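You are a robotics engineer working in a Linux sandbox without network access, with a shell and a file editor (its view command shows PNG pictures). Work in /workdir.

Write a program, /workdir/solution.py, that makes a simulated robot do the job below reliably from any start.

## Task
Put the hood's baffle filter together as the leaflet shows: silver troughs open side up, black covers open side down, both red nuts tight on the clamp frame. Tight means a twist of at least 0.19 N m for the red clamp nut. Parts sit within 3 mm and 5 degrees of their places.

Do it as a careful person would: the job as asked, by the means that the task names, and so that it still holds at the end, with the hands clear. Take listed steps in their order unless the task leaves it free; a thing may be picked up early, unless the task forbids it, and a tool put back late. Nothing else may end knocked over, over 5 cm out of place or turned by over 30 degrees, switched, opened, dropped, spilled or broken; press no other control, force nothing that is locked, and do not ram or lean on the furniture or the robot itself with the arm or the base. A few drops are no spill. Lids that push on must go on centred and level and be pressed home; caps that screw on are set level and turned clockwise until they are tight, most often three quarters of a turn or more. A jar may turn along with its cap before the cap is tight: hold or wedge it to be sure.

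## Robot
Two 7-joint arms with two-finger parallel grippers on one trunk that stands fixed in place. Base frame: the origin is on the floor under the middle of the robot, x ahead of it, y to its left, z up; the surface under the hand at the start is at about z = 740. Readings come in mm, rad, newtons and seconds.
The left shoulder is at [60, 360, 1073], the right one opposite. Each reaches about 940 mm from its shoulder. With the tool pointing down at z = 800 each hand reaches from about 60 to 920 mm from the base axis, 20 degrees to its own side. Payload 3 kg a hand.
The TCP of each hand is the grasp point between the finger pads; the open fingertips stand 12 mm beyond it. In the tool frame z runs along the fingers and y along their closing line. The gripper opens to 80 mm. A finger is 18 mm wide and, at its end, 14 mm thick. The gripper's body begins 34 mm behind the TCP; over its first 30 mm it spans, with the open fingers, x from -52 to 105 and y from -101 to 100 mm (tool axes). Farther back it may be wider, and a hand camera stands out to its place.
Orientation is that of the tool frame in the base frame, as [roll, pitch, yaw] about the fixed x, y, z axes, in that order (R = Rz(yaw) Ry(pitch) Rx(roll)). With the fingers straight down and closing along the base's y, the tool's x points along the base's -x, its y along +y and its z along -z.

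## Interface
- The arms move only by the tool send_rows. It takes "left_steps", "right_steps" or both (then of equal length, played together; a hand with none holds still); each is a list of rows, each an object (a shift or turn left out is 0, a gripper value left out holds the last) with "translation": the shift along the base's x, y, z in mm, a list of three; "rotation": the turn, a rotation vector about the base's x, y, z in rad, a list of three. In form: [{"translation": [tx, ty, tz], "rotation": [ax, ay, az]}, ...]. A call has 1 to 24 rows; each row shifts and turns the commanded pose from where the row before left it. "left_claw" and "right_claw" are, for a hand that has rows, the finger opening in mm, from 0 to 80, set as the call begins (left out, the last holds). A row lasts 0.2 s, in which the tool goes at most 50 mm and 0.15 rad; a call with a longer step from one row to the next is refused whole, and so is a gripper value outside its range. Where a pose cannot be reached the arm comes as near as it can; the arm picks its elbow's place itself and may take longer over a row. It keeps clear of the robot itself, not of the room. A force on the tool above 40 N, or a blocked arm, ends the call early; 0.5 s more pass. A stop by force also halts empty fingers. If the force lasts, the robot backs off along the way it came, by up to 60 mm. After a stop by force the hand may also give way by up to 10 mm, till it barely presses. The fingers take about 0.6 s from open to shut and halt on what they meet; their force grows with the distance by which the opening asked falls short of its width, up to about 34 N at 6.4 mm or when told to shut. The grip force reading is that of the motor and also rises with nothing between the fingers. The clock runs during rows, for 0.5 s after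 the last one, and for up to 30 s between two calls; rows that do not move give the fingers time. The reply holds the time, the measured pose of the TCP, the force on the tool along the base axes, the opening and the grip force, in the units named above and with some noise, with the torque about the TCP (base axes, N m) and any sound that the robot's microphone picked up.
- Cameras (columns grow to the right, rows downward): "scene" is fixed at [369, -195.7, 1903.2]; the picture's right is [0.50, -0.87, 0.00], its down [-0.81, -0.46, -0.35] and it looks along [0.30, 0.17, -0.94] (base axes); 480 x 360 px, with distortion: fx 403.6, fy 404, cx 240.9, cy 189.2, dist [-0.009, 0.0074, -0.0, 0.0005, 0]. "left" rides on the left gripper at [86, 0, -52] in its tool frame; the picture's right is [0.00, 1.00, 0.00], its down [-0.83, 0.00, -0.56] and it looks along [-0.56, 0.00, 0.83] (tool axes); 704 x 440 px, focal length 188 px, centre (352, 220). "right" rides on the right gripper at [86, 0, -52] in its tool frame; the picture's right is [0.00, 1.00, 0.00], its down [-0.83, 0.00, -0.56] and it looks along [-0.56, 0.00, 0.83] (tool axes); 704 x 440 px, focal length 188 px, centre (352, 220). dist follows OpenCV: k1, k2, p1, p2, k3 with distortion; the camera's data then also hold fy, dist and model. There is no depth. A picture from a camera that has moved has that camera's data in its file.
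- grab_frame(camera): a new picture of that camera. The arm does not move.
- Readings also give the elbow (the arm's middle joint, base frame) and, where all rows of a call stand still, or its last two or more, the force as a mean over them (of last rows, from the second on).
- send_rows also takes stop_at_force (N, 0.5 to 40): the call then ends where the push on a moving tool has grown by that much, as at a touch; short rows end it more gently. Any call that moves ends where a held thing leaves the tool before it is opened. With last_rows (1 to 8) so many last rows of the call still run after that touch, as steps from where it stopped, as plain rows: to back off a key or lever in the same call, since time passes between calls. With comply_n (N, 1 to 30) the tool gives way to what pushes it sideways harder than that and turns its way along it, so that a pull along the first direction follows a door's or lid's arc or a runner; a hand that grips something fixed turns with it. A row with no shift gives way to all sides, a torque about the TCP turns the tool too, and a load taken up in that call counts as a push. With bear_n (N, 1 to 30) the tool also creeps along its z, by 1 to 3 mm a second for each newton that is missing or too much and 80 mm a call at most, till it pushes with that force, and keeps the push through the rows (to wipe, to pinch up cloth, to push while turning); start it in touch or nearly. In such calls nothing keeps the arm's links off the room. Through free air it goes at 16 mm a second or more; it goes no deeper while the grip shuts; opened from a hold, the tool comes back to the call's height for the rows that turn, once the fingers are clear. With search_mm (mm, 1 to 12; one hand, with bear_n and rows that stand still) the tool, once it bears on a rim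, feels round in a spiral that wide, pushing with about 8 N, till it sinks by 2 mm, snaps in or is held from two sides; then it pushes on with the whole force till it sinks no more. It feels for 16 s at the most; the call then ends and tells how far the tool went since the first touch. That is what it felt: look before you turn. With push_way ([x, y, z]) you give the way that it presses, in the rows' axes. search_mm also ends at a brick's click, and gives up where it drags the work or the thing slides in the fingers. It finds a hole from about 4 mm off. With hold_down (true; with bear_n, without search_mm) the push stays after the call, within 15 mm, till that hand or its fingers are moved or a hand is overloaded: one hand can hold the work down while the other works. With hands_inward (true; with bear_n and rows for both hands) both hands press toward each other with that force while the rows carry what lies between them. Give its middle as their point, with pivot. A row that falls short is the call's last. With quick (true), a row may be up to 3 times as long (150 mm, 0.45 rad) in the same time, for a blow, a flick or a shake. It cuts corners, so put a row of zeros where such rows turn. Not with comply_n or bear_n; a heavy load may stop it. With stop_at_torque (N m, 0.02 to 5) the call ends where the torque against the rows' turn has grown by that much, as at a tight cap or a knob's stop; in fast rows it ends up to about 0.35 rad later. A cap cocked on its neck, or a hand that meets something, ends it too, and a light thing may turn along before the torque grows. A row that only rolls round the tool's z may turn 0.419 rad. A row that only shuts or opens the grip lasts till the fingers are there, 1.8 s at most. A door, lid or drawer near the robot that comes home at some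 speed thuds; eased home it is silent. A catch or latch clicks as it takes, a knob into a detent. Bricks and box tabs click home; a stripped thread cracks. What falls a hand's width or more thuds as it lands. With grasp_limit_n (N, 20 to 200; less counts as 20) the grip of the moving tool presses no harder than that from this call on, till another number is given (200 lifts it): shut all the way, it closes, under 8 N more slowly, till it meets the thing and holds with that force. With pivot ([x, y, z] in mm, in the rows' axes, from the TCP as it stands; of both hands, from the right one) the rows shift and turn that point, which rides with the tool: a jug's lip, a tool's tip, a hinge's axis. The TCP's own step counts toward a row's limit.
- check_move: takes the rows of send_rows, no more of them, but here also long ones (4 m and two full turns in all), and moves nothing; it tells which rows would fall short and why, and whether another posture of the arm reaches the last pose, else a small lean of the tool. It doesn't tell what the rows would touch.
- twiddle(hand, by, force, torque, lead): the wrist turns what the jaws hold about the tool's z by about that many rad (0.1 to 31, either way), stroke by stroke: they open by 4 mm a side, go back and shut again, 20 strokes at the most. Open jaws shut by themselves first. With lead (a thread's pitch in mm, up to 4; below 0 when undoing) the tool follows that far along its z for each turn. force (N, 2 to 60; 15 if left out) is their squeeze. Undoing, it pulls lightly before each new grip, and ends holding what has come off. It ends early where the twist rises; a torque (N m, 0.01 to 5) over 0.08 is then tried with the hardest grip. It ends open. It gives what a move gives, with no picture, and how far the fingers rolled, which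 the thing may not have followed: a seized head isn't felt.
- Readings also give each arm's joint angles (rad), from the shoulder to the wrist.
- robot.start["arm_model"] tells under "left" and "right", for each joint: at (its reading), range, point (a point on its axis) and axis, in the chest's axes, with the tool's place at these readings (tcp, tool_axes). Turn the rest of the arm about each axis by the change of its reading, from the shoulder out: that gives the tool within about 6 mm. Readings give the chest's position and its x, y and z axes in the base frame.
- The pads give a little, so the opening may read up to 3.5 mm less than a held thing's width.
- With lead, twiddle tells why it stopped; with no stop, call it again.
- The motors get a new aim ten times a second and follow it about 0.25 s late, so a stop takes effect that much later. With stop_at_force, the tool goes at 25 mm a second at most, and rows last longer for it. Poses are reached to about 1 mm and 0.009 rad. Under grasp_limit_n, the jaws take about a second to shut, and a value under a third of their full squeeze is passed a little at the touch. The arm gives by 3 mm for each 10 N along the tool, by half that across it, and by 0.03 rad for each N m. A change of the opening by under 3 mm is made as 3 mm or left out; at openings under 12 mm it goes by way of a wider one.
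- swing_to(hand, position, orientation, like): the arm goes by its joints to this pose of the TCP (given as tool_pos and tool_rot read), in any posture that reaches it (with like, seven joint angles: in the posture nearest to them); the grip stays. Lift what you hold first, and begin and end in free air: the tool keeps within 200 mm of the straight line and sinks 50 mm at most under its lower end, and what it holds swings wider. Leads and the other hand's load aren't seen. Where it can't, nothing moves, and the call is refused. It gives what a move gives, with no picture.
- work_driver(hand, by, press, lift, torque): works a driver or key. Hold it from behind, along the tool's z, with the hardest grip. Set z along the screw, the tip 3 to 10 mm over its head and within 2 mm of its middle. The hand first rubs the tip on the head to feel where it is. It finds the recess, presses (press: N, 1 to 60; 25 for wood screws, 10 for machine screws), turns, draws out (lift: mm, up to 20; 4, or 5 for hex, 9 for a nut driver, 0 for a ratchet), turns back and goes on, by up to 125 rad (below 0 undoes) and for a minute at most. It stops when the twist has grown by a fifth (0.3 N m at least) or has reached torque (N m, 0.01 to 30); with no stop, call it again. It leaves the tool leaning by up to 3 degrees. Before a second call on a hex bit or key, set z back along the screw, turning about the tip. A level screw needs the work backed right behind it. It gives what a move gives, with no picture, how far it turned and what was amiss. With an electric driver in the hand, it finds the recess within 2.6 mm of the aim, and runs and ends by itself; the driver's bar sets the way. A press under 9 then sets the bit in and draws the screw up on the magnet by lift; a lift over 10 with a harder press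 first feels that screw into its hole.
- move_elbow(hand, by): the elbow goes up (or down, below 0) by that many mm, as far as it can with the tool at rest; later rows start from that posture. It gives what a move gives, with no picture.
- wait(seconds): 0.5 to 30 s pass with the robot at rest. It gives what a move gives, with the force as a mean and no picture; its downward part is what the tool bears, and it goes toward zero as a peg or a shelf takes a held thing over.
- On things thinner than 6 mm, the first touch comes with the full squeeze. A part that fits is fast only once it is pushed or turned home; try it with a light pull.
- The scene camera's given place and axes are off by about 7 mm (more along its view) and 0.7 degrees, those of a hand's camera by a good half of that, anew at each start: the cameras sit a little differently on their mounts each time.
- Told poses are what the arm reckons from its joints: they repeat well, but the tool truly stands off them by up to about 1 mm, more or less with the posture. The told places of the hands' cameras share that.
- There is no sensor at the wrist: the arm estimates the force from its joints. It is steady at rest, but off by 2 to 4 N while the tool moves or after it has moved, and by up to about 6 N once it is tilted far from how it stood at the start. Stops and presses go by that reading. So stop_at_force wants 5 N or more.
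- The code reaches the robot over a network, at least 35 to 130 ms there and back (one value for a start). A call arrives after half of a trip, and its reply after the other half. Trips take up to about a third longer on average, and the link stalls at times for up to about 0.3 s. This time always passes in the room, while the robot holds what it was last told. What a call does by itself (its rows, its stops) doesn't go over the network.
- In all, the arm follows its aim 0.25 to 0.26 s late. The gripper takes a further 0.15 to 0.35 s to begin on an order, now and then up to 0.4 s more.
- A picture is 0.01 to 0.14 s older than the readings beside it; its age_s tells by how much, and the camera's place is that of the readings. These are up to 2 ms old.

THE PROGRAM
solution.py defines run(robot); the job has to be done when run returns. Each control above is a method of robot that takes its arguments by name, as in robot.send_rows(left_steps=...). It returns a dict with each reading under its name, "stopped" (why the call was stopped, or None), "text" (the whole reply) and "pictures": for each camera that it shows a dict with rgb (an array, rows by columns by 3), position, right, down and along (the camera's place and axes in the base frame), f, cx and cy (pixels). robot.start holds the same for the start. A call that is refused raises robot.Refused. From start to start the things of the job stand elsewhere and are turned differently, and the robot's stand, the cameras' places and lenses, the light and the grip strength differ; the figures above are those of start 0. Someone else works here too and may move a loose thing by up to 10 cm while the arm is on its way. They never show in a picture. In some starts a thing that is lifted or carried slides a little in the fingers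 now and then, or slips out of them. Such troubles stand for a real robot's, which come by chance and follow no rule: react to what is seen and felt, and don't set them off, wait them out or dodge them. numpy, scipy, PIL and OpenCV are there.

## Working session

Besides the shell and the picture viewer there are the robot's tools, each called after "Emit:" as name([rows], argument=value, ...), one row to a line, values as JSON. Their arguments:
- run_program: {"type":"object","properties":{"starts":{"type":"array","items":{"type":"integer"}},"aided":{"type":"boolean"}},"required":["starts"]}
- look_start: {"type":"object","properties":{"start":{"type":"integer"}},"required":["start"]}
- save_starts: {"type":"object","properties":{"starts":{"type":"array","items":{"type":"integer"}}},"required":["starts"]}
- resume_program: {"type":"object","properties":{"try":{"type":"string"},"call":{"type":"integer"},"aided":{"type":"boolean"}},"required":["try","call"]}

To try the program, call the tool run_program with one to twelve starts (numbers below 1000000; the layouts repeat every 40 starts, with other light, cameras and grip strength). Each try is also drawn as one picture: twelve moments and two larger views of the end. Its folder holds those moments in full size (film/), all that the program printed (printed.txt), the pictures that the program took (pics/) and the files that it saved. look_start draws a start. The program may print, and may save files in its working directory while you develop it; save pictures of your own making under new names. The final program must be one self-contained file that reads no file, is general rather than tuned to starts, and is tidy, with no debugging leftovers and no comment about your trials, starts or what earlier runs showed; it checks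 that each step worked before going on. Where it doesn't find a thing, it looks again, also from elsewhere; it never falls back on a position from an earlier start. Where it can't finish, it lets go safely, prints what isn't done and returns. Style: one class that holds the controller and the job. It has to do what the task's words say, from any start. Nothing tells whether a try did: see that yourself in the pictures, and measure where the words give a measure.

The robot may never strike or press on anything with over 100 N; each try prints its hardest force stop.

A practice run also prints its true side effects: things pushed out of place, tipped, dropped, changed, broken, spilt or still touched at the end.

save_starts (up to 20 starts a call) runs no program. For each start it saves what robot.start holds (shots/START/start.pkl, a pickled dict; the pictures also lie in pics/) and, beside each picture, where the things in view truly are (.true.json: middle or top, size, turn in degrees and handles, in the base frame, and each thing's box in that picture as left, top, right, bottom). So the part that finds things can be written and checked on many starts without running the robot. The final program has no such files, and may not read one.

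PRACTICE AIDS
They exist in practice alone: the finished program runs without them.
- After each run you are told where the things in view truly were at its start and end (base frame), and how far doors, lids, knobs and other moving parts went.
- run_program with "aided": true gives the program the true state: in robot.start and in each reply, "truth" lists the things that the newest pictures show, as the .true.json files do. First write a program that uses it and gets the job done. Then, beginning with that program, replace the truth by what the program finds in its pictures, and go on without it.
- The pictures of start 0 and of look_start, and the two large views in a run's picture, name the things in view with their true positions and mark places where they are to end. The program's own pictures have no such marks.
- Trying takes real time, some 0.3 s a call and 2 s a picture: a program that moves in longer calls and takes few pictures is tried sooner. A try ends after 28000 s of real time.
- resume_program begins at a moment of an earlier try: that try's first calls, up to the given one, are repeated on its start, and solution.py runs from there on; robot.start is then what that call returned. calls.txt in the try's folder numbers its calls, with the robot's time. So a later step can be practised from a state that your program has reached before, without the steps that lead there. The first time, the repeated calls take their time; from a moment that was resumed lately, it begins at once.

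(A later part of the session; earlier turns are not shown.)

```bash
cd /workdir && wc -l core.py && sed -n 1,330p core.py
```

```text
1209 core.py
"""Puts the hood's baffle filter together: four troughs, three covers, the clamp frame and two nuts.

Lengths are in mm and poses are 4x4 matrices in the base frame. A part's own axes have their origin
in the middle of its underside, and x along its length.
"""
import itertools
from types import SimpleNamespace

import cv2
import numpy as np
from scipy.optimize import least_squares
from scipy.spatial.transform import Rotation


def pose(x=0.0, y=0.0, z=0.0, yaw=0.0, pitch=0.0, roll=0.0):
    """The matrix of a place and turn; arrays give a stack of them."""
    x, y, z, yaw, pitch, roll = np.broadcast_arrays(x, y, z, yaw, pitch, roll)
    T = np.zeros(x.shape + (4, 4))
    angles = np.stack([roll, pitch, yaw], -1).reshape(-1, 3)
    T[..., :3, :3] = Rotation.from_euler('xyz', angles).as_matrix().reshape(x.shape + (3, 3))
    T[..., 3] = np.stack([x, y, z, np.ones(x.shape)], -1)
    return T


def unpack(T):
    """The six numbers that pose() takes."""
    return np.r_[T[:3, 3], Rotation.from_matrix(T[:3, :3]).as_euler('xyz')[::-1]]


def nudge(d):
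    """A small step [x, y, z, about x, about y, about z] as a pose; turns count in mm at 100 mm."""
    return pose(d[0], d[1], d[2], d[5] / 100, d[4] / 100, d[3] / 100)


def inv(T):
    return np.linalg.inv(T)


def raised(T, by):
    return pose(z=by) @ T


def carry(T, points):
    """The points as a pose, or each of a stack of poses, places them."""
    return points @ np.swapaxes(T[..., :3, :3], -1, -2) + T[..., None, :3, 3]


def heading(T):
    return np.arctan2(T[1, 0], T[0, 0])


def wrap(angle, period=2 * np.pi):
    return (angle + period / 2) % period - period / 2


def longest_run(flags):
    """First and last index of the longest run of true flags."""
    steps = np.diff(np.r_[0, flags, 0].astype(int))
    first, after = np.flatnonzero(steps > 0), np.flatnonzero(steps < 0)
    k = (after - first).argmax()
    return [first[k], after[k] - 1]


def mirrored(*boxes):
    """Boxes (x0, x1, y0, y1, z0, z1) with their mirror images in x and y, as pairs of corners."""
    found = {(*sorted((sx * b[0], sx * b[1])), *sorted((sy * b[2], sy * b[3])), b[4], b[5])
             for b in boxes for sx in (1, -1) for sy in (1, -1)}
    return np.array(sorted(found), float).reshape(-1, 3, 2).transpose(0, 2, 1)


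def corners(box):
    return np.array(list(itertools.product(*box.T)))


def box_edges(boxes):
    return [(a, b) for box in boxes for a, b in itertools.combinations(corners(box), 2) if (a != b).sum() == 1]


def wire(boxes, spacing):
    """Points along the edges of the boxes."""
    return np.vstack([np.linspace(a, b, 2 + int(np.linalg.norm(b - a) / spacing)) for a, b in box_edges(boxes)])


def box_distance(boxes, points):
    """Each point's distance to the nearest box; below zero inside one."""
    out = np.maximum(boxes[:, 0] - points[:, None], points[:, None] - boxes[:, 1])
    return (np.linalg.norm(np.maximum(out, 0), axis=2) + np.minimum(out.max(2), 0)).min(1)


def shape(boxes, edges=None, rings=()):
    """A solid made of boxes, with points along its sharp edges and the edges' directions there."""
    points, ways = [], []
    for a, b in box_edges(boxes) if edges is None else edges:
        length = np.linalg.norm(b - a)
        n, way = int(length / (1.5 if length < 41 else 3)), (b - a) / length
        line = a + np.outer(np.arange(n) + 0.5, b - a) / max(n, 1)
        if edges is None:
            beside = 0.1 * np.array([s for s in itertools.product((-1, 1), repeat=3) if s @ way > 0]) * (1 - way)
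            line = line[(sum(1 * (box_distance(boxes, line + s) < 0) for s in beside) % 2 == 1) & (n > 2)]
        points += list(line)
        ways += [way] * len(line)
    for x, z, radius in rings:
        for a in np.linspace(0, 2 * np.pi, int(radius * 6), endpoint=False):
            points.append([x + radius * np.cos(a), radius * np.sin(a), z])
            ways.append([-np.sin(a), np.cos(a), 0])
    points, first = np.unique(np.round(points, 2), axis=0, return_index=True)
    size = boxes[:, 1].max(0)
    return SimpleNamespace(boxes=boxes, points=points, ways=np.array(ways)[first], size=size,
                           hull=mirrored((-size[0], size[0], -size[1], size[1], 0, size[2])))


def finger_boxes(opening):
    o = opening / 2
    return mirrored((-9, 9, o, o + 14, -8, 12), (-10, 10, o + 2, o + 20, -18, -8), (-11, 11, o + 8, o + 26, -36, -18))


TABLE = 740.0
STUD = 111.0
SHAPES = {
    'frame': shape(mirrored((102, 120, -100, 100, 0, 24.5), (-102, 102, 94, 100, 0, 24.5), (-102, 102, 64, 94, 0, 3.5),
                            (-16.2, 16.2, 81, 94, 0, 21.2), (37.8, 70.2, 81, 94, 0, 21.2),
                            (-6, 6, 66.5, 81, 0, 13), (48, 60, 66.5, 81, 0, 13), (109, 113, -2, 2, 24.5, 40))),
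    'trough': shape(mirrored((-80, 80, -18, 18, 0, 1.5), (-80, 80, 18.5, 19.9, 2, 14)),
                    mirrored((-80, 80, 20, 20, 14, 14), (-80, 80, 18.5, 18.5, 14, 14), (-80, 80, 19.9, 19.9, 2, 2),
                             (80, 80, -17, 17, 1.5, 1.5), (80, 80, -17, 17, 0, 0), (80, 80, 20, 20, 3, 14))),
    'cover': shape(mirrored((-93, 93, -18, 18, 12.5, 14), (-93, 93, 18.5, 19.7, 0, 12)),
                   mirrored((-93, 93, 19.7, 19.7, 12.2, 12.2), (-93, 93, 19.8, 19.8, 0, 0),
                            (93, 93, -17, 17, 14, 14), (93, 93, 19.8, 19.8, 0, 11))),
    'clamp': shape(mirrored((100, 120, -100, 100, 0.6, 3), (-100, 100, 82, 100, 0.6, 3), (-100, 100, -8, 8, 0.6, 3),
                            (-39, 39, -6, 6, 20, 31.5)), rings=[(-STUD, 3, 4), (STUD, 3, 4)]),
    'nut': shape(mirrored((-11.2, 11.2, -4, 4, 5, 15), (-4, 4, -11.2, 11.2, 5, 15), (-8.4, 8.4, -8.4, 8.4, 5, 15)),
                 [], rings=[(0, 15, 12), (0, 15, 2.75), (0, 5, 12)]),
}

# The places in the frame's axes, in the leaflet's order, and how far aside of them there is room for the fingers.
SEATS = ([('trough', pose(x, 0, 4, np.pi / 2), side) for x, side in ((-81, -19), (-27, -19), (27, -19), (81, 19))]
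         + [('cover', pose(x, 0, 11, np.pi / 2), 0) for x in (-54, 54, 0)]
         + [('clamp', pose(0, 0, 25), 0)] + [('nut', pose(x, 0, 28), 0) for x in (-STUD, STUD)])

# How each kind is held: the tool's turns, its shifts back and aside, how far the fingertips reach
# below the top, and the openings to come with, to expect and to let go with. Hover and checks are
# heights of the part's underside over the table on its way in; drop is the most it may fall in its guides.
HALVES = (0, np.pi)
HOLDS = {
    'trough': SimpleNamespace(turns=HALVES, backs=(10, 25, 40), sides=(-19.25, 19.25), top=14, depths=(9.5, 6.5),
                              wide=18, width=2.4, release=12, hover=28, checks=(18,), drop=9,
                              spots=list(itertools.product((0, -35, 35, -68, 68), (0, -7, 7), [1.5]))),
    'cover': SimpleNamespace(turns=HALVES, backs=(14, 28, 42), sides=(0,), top=14, depths=(10, 6.5),
                             wide=54, width=39.5, release=47, hover=28, checks=(), drop=9,
                             spots=list(itertools.product((0, -40, 40, -78, 78), (0, -12, 12), [14]))),
    'clamp': SimpleNamespace(turns=HALVES, backs=(12, 22), sides=(0,), top=32, depths=(14,),
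                             wide=34, width=12, release=30, hover=44, checks=(36,), drop=2,
                             spots=list(itertools.product((0, -110, 110), (-91, 91), [3]))),
    'nut': SimpleNamespace(turns=np.arange(8) * np.pi / 4, backs=(0,), sides=(0,), top=15, depths=(12.5,),
                           wide=42, width=25, release=38, hover=45, checks=(), drop=9, spots=[(0, 0, 15)]),
    'frame': SimpleNamespace(turns=(-np.pi / 2, np.pi / 2), backs=(35, 70, -35), sides=(-STUD, STUD), top=24.5, depths=(6, 3.9),
                             wide=32, width=19, release=32),
}

DOWN = np.diag([-1.0, 1.0, -1.0, 1.0])
SIDE = {'left': 1, 'right': -1}
SHOULDER = {hand: np.array([60.0, 360.0 * side, 1073.0]) for hand, side in SIDE.items()}
PARK = {'left': pose(540, 370, 1230) @ DOWN, 'right': pose(540, -450, 1230) @ DOWN}
GRIPPER = wire(mirrored((-52, 52, -101, 101, -110, -34), (-60, 60, -60, 60, -290, -110)), 25)
GRIPPER = np.vstack([GRIPPER, wire([np.array([[0, -30, -100], [108, 30, -34]])], 20)])
LOOK_HEIGHT = 860.0
STRETCHED = 711.0

# How far a fit may move a pose, as for nudge().
FLAT = [5, 5, 0.01, 0.01, 0.01, 5]
FREE = [3, 3, 3, 10, 3, 3]

# The map of the table from above.
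CELL = 3.0
MAP_X = np.arange(160.0, 1300.0, CELL)
MAP_Y = np.arange(-800.0, 900.0, CELL)


class Job:
    def __init__(self, robot):
        self.robot = robot
        self.state = dict(robot.start)
        self.aim = {hand: self.tool(hand) for hand in SIDE}
        self.mount = {hand: np.eye(4) for hand in SIDE}
        self.mat_green = {}
        self.mat = self.leaflet = self.frame = self.held = self.active = None
        self.parts = []

    # ------------------------------------------------------------------ the job

    def run(self):
        try:
            self.calibrate()
            for _ in range(60):
                seat = self.next_seat()
                if seat is None:
                    break
                self.fill(seat)
        except (RuntimeError, self.robot.Refused) as trouble:
            print('Stopped:', trouble)
        try:
            self.let_go()
            self.use(None)
        except (RuntimeError, self.robot.Refused) as trouble:
            print('Could not clear the hands:', trouble)
        missing = [kind for seat, (kind, *_) in enumerate(SEATS) if not self.seated(seat)]
        print('Not done: ' + ', '.join(missing) if missing else 'The baffle filter is together and both nuts are tight.')

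    def seated(self, seat):
        return next((part for part in self.parts if part.seat == seat), None)

    def next_seat(self):
        return next((seat for seat in range(len(SEATS)) if not self.seated(seat)), None)

    @staticmethod
    def on_mat(part):
        return abs(part.T[2, 3] - TABLE) < 0.1

    def loose(self, kind):
        return [part for part in self.parts if part.kind == kind and part.seat is None]

    def fill(self, seat):
        """Takes one step towards filling the seat: makes room, brings a part nearer, or sets one in."""
        kind = SEATS[seat][0]
        if not self.loose(kind):
            self.survey()
            if not self.loose(kind):
                raise RuntimeError('cannot find the next ' + kind)
        plan = self.frame_plan(seat)
        if plan:
            return self.shift_frame(plan)
        plan = self.direct_plan(seat, self.loose(kind))
        if plan:
            if self.pick(plan):
                self.set_in(plan, seat)
            return
        plan = self.relay_plan(seat)
        if plan:
            if self.pick(plan):
                self.set_down(plan.goal)
            return
        self.drag(self.drag_plan(seat))

    def calibrate(self):
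        """Finds the things, and how each hand's camera sits on its mount."""
        self.survey()
        for hand in SIDE:
            for attempt in range(3):
                self.use(hand)
                views = self.look_around(hand, self.frame.T, np.array([-1.3, 0, 1.3]) + 0.15 * attempt)
                frame, share = self.fit_mount(views, self.frame.T)
                if share > 0.5:
                    self.move_frame(frame)
                    break
                self.mount[hand] = np.eye(4)
                self.survey()
            else:
                raise RuntimeError('cannot make out the frame with the %s camera' % hand)
        self.survey()

    def survey(self):
        """Looks over the whole mat from three poses of each hand and notes what lies where."""
        self.use(None)
        views = []
        for x, y, yaw in ((680, 240, 1.2), (690, 330, -1.2), (450, 300, 0.0)):
            self.glide({hand: pose(x, side * y, 1040, side * yaw) @ DOWN for hand, side in SIDE.items()}, claw=20)
            for hand in SIDE:
                self.unwind(hand)
                views.append(self.look(hand))
        self.glide(PARK)
        self.read_map(self.top_map(views))

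    def look_around(self, hand, T, turns):
        """Views of a place with the hand turned by these angles from straight out."""
        views = []
        for turn in turns:
            self.travel(hand, self.vantage(hand, T[:2, 3], turn), claw=80)
            views.append(self.look(hand))
        return views

    def pick(self, plan):
        """Grips the part and lifts it. False if it is not where it was or is not held."""
        hand, part = plan.hand, plan.part
        if not self.take_hold(plan):
            return False
        self.held = SimpleNamespace(hand=hand, part=part, T=inv(self.tool(hand)) @ part.T, origin=part.T, lost=False)
        self.glide({hand: raised(self.aim[hand], self.tallest() + 12 - part.T[2, 3])}, step=15)
        if self.holding() and self.find_held(self.look(hand)):
            return True
        self.recover()
        return False

    def take_hold(self, plan):
        """Shuts the fingers on the part where the plan says."""
        hand, hold = plan.hand, HOLDS[plan.part.kind]
        if not self.approach(plan, hold.wide):
            return False
        if not self.lower(hand, plan.part.T @ plan.grip):
            self.grip(hand, 0)
            if abs(self.opening(hand) - hold.width) < 1.4 + 0.03 * hold.width:
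                return True
            self.grip(hand, hold.wide)
        self.rise(hand)
        return False

    def approach(self, plan, opening):
        """Comes to just over the part, looking at it from high and from low. False if plans must change."""
        hand, part = plan.hand, plan.part
        self.use(hand)
        for height in (100, 36):
            before = part.T
            if height == 100:
                self.travel(hand, raised(part.T @ plan.grip, height), claw=opening)
            else:
                self.glide({hand: raised(part.T @ plan.grip, height)})
            if not self.find(self.look(hand), part):
                self.survey() if self.on_mat(part) else self.locate(hand, part)
                return False
            if self.gap(part.kind, before, part.T) > 9:
                return False
        self.settle(hand, raised(part.T @ plan.grip, 20), 0.8)
        return True

    def set_in(self, plan, seat):
        """Brings the held part over its seat, lines it up by sight and lets it in."""
        hand, part, hold = plan.hand, plan.part, HOLDS[plan.part.kind]

        def wanted(height):
            return raised(self.frame.T @ plan.seat, height - plan.seat[2, 3]) @ inv(self.held.T)
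```

```bash
cd /workdir && sed -n 330,760p core.py
```

```text
        def off(height):
            return self.gap(part.kind, part.T, wanted(height) @ self.held.T, flat=True)

        def observe(span):
            view = self.look(hand)
            return self.holding() and self.find_held(view, steady=span < 8) and self.find_frame([view], span)

        standoff = wanted(self.tallest() + 14 - TABLE) @ pose(30)
        self.travel(hand, standoff if self.can_go(hand, standoff) else standoff @ pose(-30))
        if not (self.holding() and observe(16)):
            return self.recover()
        for _ in range(3):
            last = self.release_height(part, self.frame.T @ plan.seat, inv(self.held.T))
            if last is None or not self.can_go(hand, wanted(last), spare=-8):
                break
            self.glide({hand: wanted(self.tallest() + 14 - TABLE)}, step=25)
            self.glide({hand: wanted(hold.hover)}, step=15)
            for _ in range(5):
                self.settle(hand, wanted(hold.hover), 0.45)
                if not observe(3):
                    return self.recover()
                if off(hold.hover) < 0.6:
                    break
            if part.kind == 'nut':
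                return self.screw(plan, seat)
            for height in (*hold.checks, last):
                gripped = self.held.T
                stopped = self.lower(hand, wanted(height))
                if not observe(3):
                    return self.recover()
                if self.gap(part.kind, gripped, self.held.T) > 1.8 or (stopped and part.T[2, 3] > TABLE + height + 1.5):
                    break
            else:
                self.held = None
                self.grip(hand, hold.release)
                return self.locate(hand, part)
            self.glide({hand: raised(self.aim[hand], TABLE + hold.hover + 8 - part.T[2, 3])}, step=8)
            if not observe(6):
                break
        self.recover()

    def locate(self, hand, part):
        """Looks whether a part that was let go or lost lies in a seat, and else where it has come to rest."""
        self.rise(hand)
        views = self.look_around(hand, part.T, (-0.8, 0.8))
        self.find_frame(views, 16)
        if self.find_seated(views, part):
            return
        views += self.look_around(hand, part.T, (1.5, 0, -1.5))
        if not self.find_fallen(views, part):
            self.parts.remove(part)
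            self.survey()

    def screw(self, plan, seat):
        """Sets the held nut on its stud and turns it clockwise, stroke by stroke, until it is tight."""
        hand, nut, hold = plan.hand, plan.part, HOLDS['nut']
        stud = self.frame.T @ SEATS[seat][1]

        def sunk():
            return (self.tool(hand) @ self.held.T)[2, 3] < TABLE + 37.5

        self.lower(hand, raised(stud, 8) @ inv(self.held.T))
        self.bear(hand, 5, rows=5)
        if not sunk():
            self.bear(hand, 5, search_mm=4)
        if not (sunk() and self.holding()):
            self.glide({hand: raised(self.aim[hand], 25)}, step=8)
            return self.recover()
        self.roll(hand, self.roll_room(hand, 1), bear_n=5)
        self.held = None
        nut.T = raised(stud, 5)
        for _ in range(14):
            self.grip(hand, hold.release)
            view = self.look(hand)
            if not self.find_on_stud(view, nut):
                break
            self.roll(hand, self.roll_room(hand, -1))
            self.settle(hand, pose(*nut.T[:2, 3], TABLE + 45.5, heading(self.tool(hand) @ DOWN)) @ DOWN, 0.9)
            self.grip(hand, 0)
            if abs(self.opening(hand) - hold.width) > 2.5:
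                break
            if self.tighten(hand, nut):
                nut.seat = seat
                break
        self.grip(hand, hold.wide)
        self.rise(hand)

    def tighten(self, hand, nut):
        """One stroke on the gripped nut. True if it has come down on the clamp and resists hard enough."""
        room = self.roll_room(hand, 1)
        if nut.T[2, 3] > TABLE + 30:
            self.roll(hand, room)
            return False
        if not self.roll(hand, room, step=0.2, stop_at_torque=0.2) or self.roll_room(hand, 1) < 0.3:
            return False
        self.roll(hand, 0.6, step=0.1)
        gripped = self.state[hand + '_wrist_torque'][2]
        self.grip(hand, HOLDS['nut'].release)
        twist = gripped - self.state[hand + '_wrist_torque'][2]
        return twist > 0.22 and self.find_on_stud(self.look(hand), nut) and nut.T[2, 3] < TABLE + 29.5

    def set_down(self, goal):
        """Lays the held part on the mat."""
        hand, part = self.held.hand, self.held.part
        self.travel(hand, raised(goal, self.tallest() + 12 - TABLE) @ inv(self.held.T))
        if not self.holding():
            return self.recover()
        self.glide({hand: raised(goal, 10) @ inv(self.held.T)}, step=15)
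        self.lower(hand, raised(goal, 0.5) @ inv(self.held.T))
        self.held, part.T = None, goal
        self.grip(hand, HOLDS[part.kind].wide)
        self.rise(hand)

    def let_go(self):
        """Lays whatever is held back where it came from."""
        if self.held and self.holding():
            hand = self.held.hand
            self.glide({hand: raised(self.aim[hand], max(0, self.tallest() + 12 - self.held.part.T[2, 3]))}, step=15)
            origin = self.held.origin
            self.set_down(pose(*origin[:2, 3], TABLE, heading(origin)))
        self.held = None

    def recover(self):
        """After a slip or a miss: frees the hand and finds out anew where things lie."""
        held = self.held
        if self.holding():
            self.let_go()
            self.survey()
        else:
            self.held = None
            self.locate(held.hand, held.part)

    def shift_frame(self, plan):
        """Slides the frame by a rail to where the hands can work on it."""
        if self.take_hold(plan):
            self.glide({plan.hand: plan.goal @ inv(self.frame.T) @ self.aim[plan.hand]}, step=8)
            self.move_frame(plan.goal)
            self.grip(plan.hand, HOLDS['frame'].release)
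            self.rise(plan.hand)
            self.survey()

    def drag(self, plan):
        """Presses the shut fingertips on a part that cannot be gripped and draws it to where it can."""
        hand = plan.hand
        if self.approach(plan, 0):
            self.lower(hand, raised(plan.part.T @ plan.grip, 1))
            self.bear(hand, 6, rows=3)
            shift = plan.goal[:3, 3] - plan.start[:3, 3]
            n = int(np.linalg.norm(shift) / 7) + 1
            self.bear(hand, 6, rows=n, shift=shift / n)
            plan.part.T = pose(*shift) @ plan.part.T
            self.rise(hand)

    # ------------------------------------------------------------------ planning

    def others(self, part):
        return [(other.kind, other.T) for other in [self.frame, *self.parts] if other is not part]

    def tallest(self):
        """The height of the highest thing that a carried part has to clear."""
        return max(carry(T, corners(SHAPES[kind].hull[0]))[:, 2].max() for kind, T in self.others(self.held and self.held.part))

    def move_frame(self, T):
        for part in self.parts:
            if part.seat is not None:
                part.T = T @ inv(self.frame.T) @ part.T
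        self.frame.T = T

    @staticmethod
    def gap(kind, A, B, flat=False):
        """How far a corner of the shape lies from itself between two poses, along the second one's axes."""
        if kind == 'nut':
            return abs(A - B)[:2 if flat else 3, 3].max()
        points = corners(SHAPES[kind].hull[0])
        return abs(carry(inv(B) @ A, points) - points)[:, :2 if flat else 3].max()

    @staticmethod
    def wrist(hand, T):
        """The way from the shoulder to the middle of the wrist at this pose of the tool."""
        line = T[:3, 3] - 207 * T[:3, 2] - SHOULDER[hand]
        out = line - (line @ T[:3, 2]) * T[:3, 2]
        return line - 88 * out / np.linalg.norm(out)

    @staticmethod
    def wrist_roll(hand, T):
        """About where the last joint stands at this pose of the tool."""
        x, y = T[:2, 3] - SHOULDER[hand][:2]
        return wrap(SIDE[hand] * (heading(T @ DOWN) - np.arctan2(y, x)) + 0.785) - 0.785

    def room(self, points):
        """How far the points keep from the walls and from the leaning leaflet."""
        x, y, z = carry(inv(self.leaflet), points).T
        leaflet = np.max([0.9 * (0.47 * z - 96 - x), abs(y) - 210, z - 265], axis=0)
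        return min(leaflet.min(), self.mat.left + 5 - points[:, 1].max(), self.mat.back - points[:, 0].max())

    def can_go(self, hand, T, spare=0.0, reach=698.0):
        """Whether the arm reaches this pose of the tool, with the hand clear of walls, leaflet and table."""
        stretch = np.linalg.norm(self.wrist(hand, T))
        if not (245 + spare < stretch < reach - spare and T[1, 3] * SIDE[hand] > -260 + spare):
            return False
        points = carry(T, GRIPPER)
        return (-3.2 + spare / 100 < self.wrist_roll(hand, T) < 1.7 - spare / 100
                and self.room(points) > 14 + spare and points[:, 2].min() > TABLE + 12 + spare)

    def clearance(self, points, part):
        """How far the points keep from all things but this part."""
        least = 99.0
        for kind, T in self.others(part):
            local = carry(inv(T), points)
            local = local[box_distance(SHAPES[kind].hull, local) < 30]
            if len(local):
                least = min(least, box_distance(SHAPES[kind].boxes, local).min())
        return least

    def hand_fits(self, T, opening, part, margin):
        return (self.clearance(carry(T, wire(finger_boxes(opening), 4)), part) > margin
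                and self.clearance(carry(T, GRIPPER), part) > 6)

    def hulls_apart(self, part, T):
        """How far the part at T keeps from the other things that are not fixed to it, seen from above."""
        own = SHAPES[part.kind].hull
        least = 99.0
        for other in [self.frame, *self.parts]:
            if other is not part and other.seat is None and np.linalg.norm(other.T[:2, 3] - T[:2, 3]) < 340:
                hull = SHAPES[other.kind].hull
                for A, B, a, b in ((T, other.T, own, hull), (other.T, T, hull, own)):
                    points = carry(inv(B) @ A, wire(a * [1, 1, 0], 12)) * [1, 1, 0] + [0, 0, 7]
                    least = min(least, box_distance(b, points).min())
        return least

    def lies_well(self, part, T, margin):
        """Whether the part would lie on the mat at T, apart from everything else."""
        points = carry(T, wire(SHAPES[part.kind].hull, 20))
        return (points[:, 0].min() > self.mat.near + 10 and points[:, 1].min() > self.mat.right
                and self.room(points) > min(margin, 5) and self.hulls_apart(part, T) > margin)

    @staticmethod
    def grips(kind, tilts=(0, 8, 16, -10, -20, -30)):
        """The ways to hold this kind, easiest first, as (cost, turn, pose of the tool in the part's axes)."""
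        hold, ways = HOLDS[kind], []
        for turn, back, side, depth, tilt in itertools.product(hold.turns, hold.backs, hold.sides, hold.depths, np.radians(tilts)):
            height = hold.top - depth + 12 * np.cos(tilt) + 9 * abs(np.sin(tilt))
            cost = abs(back - hold.backs[0]) / 15 + 12 * abs(tilt) + hold.depths[0] - depth
            ways.append((cost, turn, pose(yaw=turn) @ pose(-back, side, height, pitch=-tilt) @ DOWN))
        return sorted(ways, key=lambda way: way[0])

    def picks(self, parts, **how):
        """Every way in which a hand can grip one of the parts, best first."""
        plans = []
        for part, hand in itertools.product(parts, SIDE):
            on_frame = not self.on_mat(part)
            for cost, turn, grip in self.grips(part.kind, **how):
                T = part.T @ grip
                if self.can_go(hand, T, reach=STRETCHED):
                    cost += (abs(self.wrist_roll(hand, T)) / 2 + (hand != self.active) - 20 * on_frame + 3 * (not self.can_go(hand, T))
                             + np.linalg.norm(T[:2, 3] - self.frame.T[:2, 3]) / 300)
                    plans.append(SimpleNamespace(hand=hand, part=part, turn=turn, grip=grip, cost=cost, margin=0 if on_frame else 2.5))
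        for plan in sorted(plans, key=lambda plan: plan.cost):
            if self.hand_fits(plan.part.T @ plan.grip, HOLDS[plan.part.kind].wide, plan.part, plan.margin):
                yield plan

    def release_height(self, part, place, grip):
        """The lowest height of the part over its place at which the fingers can open, or None."""
        hold = HOLDS[part.kind]
        fingers = carry(place @ grip, wire(finger_boxes(hold.release), 2))
        for lift in np.arange(0 if part.kind == 'clamp' else 2, hold.drop + 0.1, 0.5):
            if self.clearance(fingers + [0, 0, lift], part) > 1.3:
                return place[2, 3] + lift - TABLE
        return None

    def can_set(self, hand, kind, T, spare=0.0):
        """Whether the hand can work at this pose of the tool over a seat; over a nut it has to turn all round."""
        if kind == 'nut':
            x, y = T[:2, 3] - SHOULDER[hand][:2]
            return T[2, 2] < -0.999 and all(self.can_go(hand, pose(*T[:3, 3], np.arctan2(y, x) + SIDE[hand] * roll) @ DOWN, spare)
                                            for roll in np.linspace(-2.9, 1.5, 9))
        return self.can_go(hand, T, spare)

    def seat_hands(self, seat, frame, spare=0.0):
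        """The hands that could fill the seat with the frame at this pose."""
        kind, place, side = SEATS[seat]
        hold = HOLDS[kind]
        tools = [frame @ place @ pose(0, side, hold.top + 3, turn) @ pose(-hold.backs[0]) @ DOWN for turn in HALVES]
        return [hand for hand in SIDE if any(self.can_set(hand, kind, T, spare) for T in tools)]

    def direct_plan(self, seat, parts):
        """The best way to take one of the parts straight to the seat, or None."""
        kind, place, _ = SEATS[seat]
        hands, best = self.seat_hands(seat, self.frame.T), None
        for plan in self.picks(parts, **({'tilts': (0,)} if kind == 'nut' else {})):
            if best and plan.cost > best.cost:
                break
            for turn in HOLDS[kind].turns if plan.hand in hands else ():
                where = self.frame.T @ place @ pose(yaw=turn)
                cost = plan.cost + abs(self.wrist_roll(plan.hand, where @ plan.grip)) / 2
                if ((not best or cost < best.cost) and self.can_set(plan.hand, kind, where @ plan.grip)
                        and self.can_go(plan.hand, where @ plan.grip)
                        and self.release_height(plan.part, where, plan.grip) is not None):
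                    best = SimpleNamespace(**{**vars(plan), 'cost': cost, 'seat': place @ pose(yaw=turn)})
        return best

    def would_do(self, part, T, test):
        """The result of test() if the part lay at T."""
        real, part.T = part.T, T
        result = test()
        part.T = real
        return result

    def relay_plan(self, seat):
        """A way to carry a part to a free spot from which it can go straight to the seat, or None."""
        kind, tried = SEATS[seat][0], set()
        hands = self.seat_hands(seat, self.frame.T)
        for plan in self.picks(self.loose(kind)):
            part = plan.part
            if (id(part), plan.hand, plan.turn) in tried:
                continue
            tried.add((id(part), plan.hand, plan.turn))
            spots = [pose(x, y, TABLE, heading(part.T) + turn) for x in range(400, 760, 40) for y in range(-320, 321, 40)
                     for turn in np.radians((0,) if kind == 'nut' else (0, 45, -45, 90, -90))]
            for goal in sorted(spots, key=lambda T: np.linalg.norm(T - part.T) + 40 * abs(wrap(heading(T) - heading(part.T)))):
                if (self.can_go(plan.hand, goal @ plan.grip, 10)
                        and any(self.can_go(hand, raised(goal, 20) @ DOWN, 35) or self.can_go(hand, raised(goal, 20) @ pose(yaw=np.pi) @ DOWN, 35) for hand in hands)
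                        and self.lies_well(part, goal, 28)
                        and self.would_do(part, goal, lambda: self.direct_plan(seat, [part]))):
                    plan.goal = goal
                    return plan
        return None

    def presses(self, part):
        """The best ways for the shut fingertips to press on the part, as (hand, pose of the tool in the part's axes)."""
        ways, fingers = [], wire(finger_boxes(0), 3)
        for hand, (x, y, z), yaw, tilt in itertools.product(SIDE, HOLDS[part.kind].spots, np.arange(24) * np.pi / 12,
                                                            np.radians((0, 8, 15, -15, -25, -35))):
            grip = pose(x, y, z, yaw, -tilt) @ pose(9 * np.sign(tilt), 0, 12) @ DOWN
            T = part.T @ grip
            if self.can_go(hand, T, -12):
                ways.append((np.hypot(x, 2 * y) / 30 + 5 * abs(tilt) + abs(self.wrist_roll(hand, T)) / 2
                             + 2 * sum(not self.can_go(hand, T, spare) for spare in (0, -4, -8)), hand, grip))
        ways = (way[1:] for way in sorted(ways, key=lambda way: way[0]))
        return list(itertools.islice(((hand, grip) for hand, grip in ways if self.hand_fits(part.T @ grip, 0, part, 3)
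                                      and box_distance(SHAPES[part.kind].boxes, carry(grip, fingers)).min() > -0.1), 30))

    def drag_plan(self, seat):
        """Where to press on a part and which way to draw it so that it can be gripped."""
        kind = SEATS[seat][0]
        shifts = [length * np.array([np.cos(way), np.sin(way)]) for length in (45, 70, 100, 130, 160)
                  for way in np.arange(16) * np.pi / 8]
        options = [(part, self.presses(part)) for part in self.loose(kind)]
        for margin, (part, presses), shift in itertools.product((8, 0, -99), options, shifts):
            goal = pose(*shift) @ part.T
            fit = next((press for press in presses if self.can_go(press[0], goal @ press[1])), None)
            if (fit and all(self.lies_well(part, pose(*share * shift) @ part.T, margin) for share in (1, 0.7, 0.4))
                    and self.would_do(part, pose(*0.7 * shift) @ part.T, lambda: any(self.picks([part])))):
                return SimpleNamespace(hand=fit[0], part=part, grip=fit[1], start=part.T, goal=goal)
        raise RuntimeError('cannot get at the next ' + kind)

    def frame_plan(self, seat):
        """A grip on a rail and a short way for the frame that brings the open seats within reach, or None.

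        While loose parts are in the way, this waits for as long as the next seat can be filled as it is.
        """
        frame, seats = self.frame, range(seat, len(SEATS))
        if all(self.seat_hands(later, frame.T) for later in seats):
            return None
        urgent = not self.seat_hands(seat, frame.T)
        plans = list(self.picks([frame], tilts=(0,)))
        shifts = sorted(itertools.product(range(-150, 31, 15), range(-135, 136, 15)), key=np.linalg.norm)
        for needed, margin in [(seats, 12)] + [([seat], 12), ([seat], 3), ([seat], -99)] * urgent:
            for x, y in shifts:
                goal = pose(x, y) @ frame.T
                plan = next((plan for plan in plans if self.can_go(plan.hand, goal @ plan.grip)), None)
                if (plan and all(self.seat_hands(later, goal, 8) for later in needed[::-1])
                        and all(self.lies_well(frame, pose(x * share, y * share) @ frame.T, margin) for share in (1, 0.5))):
                    plan.goal = goal
                    return plan
        if urgent:
            raise RuntimeError('cannot bring the frame within reach')
        return None

    def vantage(self, hand, point, turn):
        """A pose from which the hand looks down at the point, turned by so much from straight out."""
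        out = point - SHOULDER[hand][:2]
        for back in range(0, 400, 15):
            x, y = point - back * out / np.linalg.norm(out)
            T = pose(x, y, LOOK_HEIGHT, np.arctan2(out[1], out[0]) + turn) @ DOWN
            if all(self.can_go(hand, T @ pose(yaw=k * np.pi / 4), 10) or not -3 < self.wrist_roll(hand, T @ pose(yaw=k * np.pi / 4)) < 1.5 for k in range(8)):
                return T
        raise RuntimeError('cannot look at the frame with the %s hand' % hand)

    # ------------------------------------------------------------------ moving

    def call(self, control, **arguments):
        """Uses a control of the robot. Returns why it was stopped, or None."""
        reply = getattr(self.robot, control)(**arguments)
        self.state.update(reply)
        return reply['stopped']

    def tool(self, hand):
        return pose(*self.state[hand + '_tool_pos'], *self.state[hand + '_tool_rot'][::-1])

    def opening(self, hand):
        return self.state[hand + '_opening']

    def holding(self):
        hold = HOLDS[self.held.part.kind]
        return self.opening(self.held.hand) > 0.5 * hold.width

    def follow(self, paths, claw=None, **options):
        """Sends the hands through lists of poses, a row each. Returns why they were stopped, or None."""
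        for first in range(0, max(map(len, paths.values())), 24):
            arguments = dict(options)
            for hand, path in paths.items():
                arguments[hand + '_steps'] = rows = []
                for T in path[first:first + 24]:
                    turn = Rotation.from_matrix(T[:3, :3] @ self.aim[hand][:3, :3].T).as_rotvec()
                    rows.append({'translation': (T - self.aim[hand])[:3, 3].tolist(), 'rotation': turn.tolist()})
                    self.aim[hand] = T
                if claw is not None:
                    arguments[hand + '_claw'] = claw
            stopped = self.call('send_rows', **arguments)
            if 'out of reach' in self.state['text']:
                stopped = stopped or 'out of reach'
            if self.held and not self.held.lost:
                self.held.part.T = self.tool(self.held.hand) @ self.held.T
                self.held.lost = not self.holding()
            if stopped or 'bear_n' in options:
                self.aim.update({hand: self.tool(hand) for hand in paths})
            if stopped:
                return stopped
        return None
```

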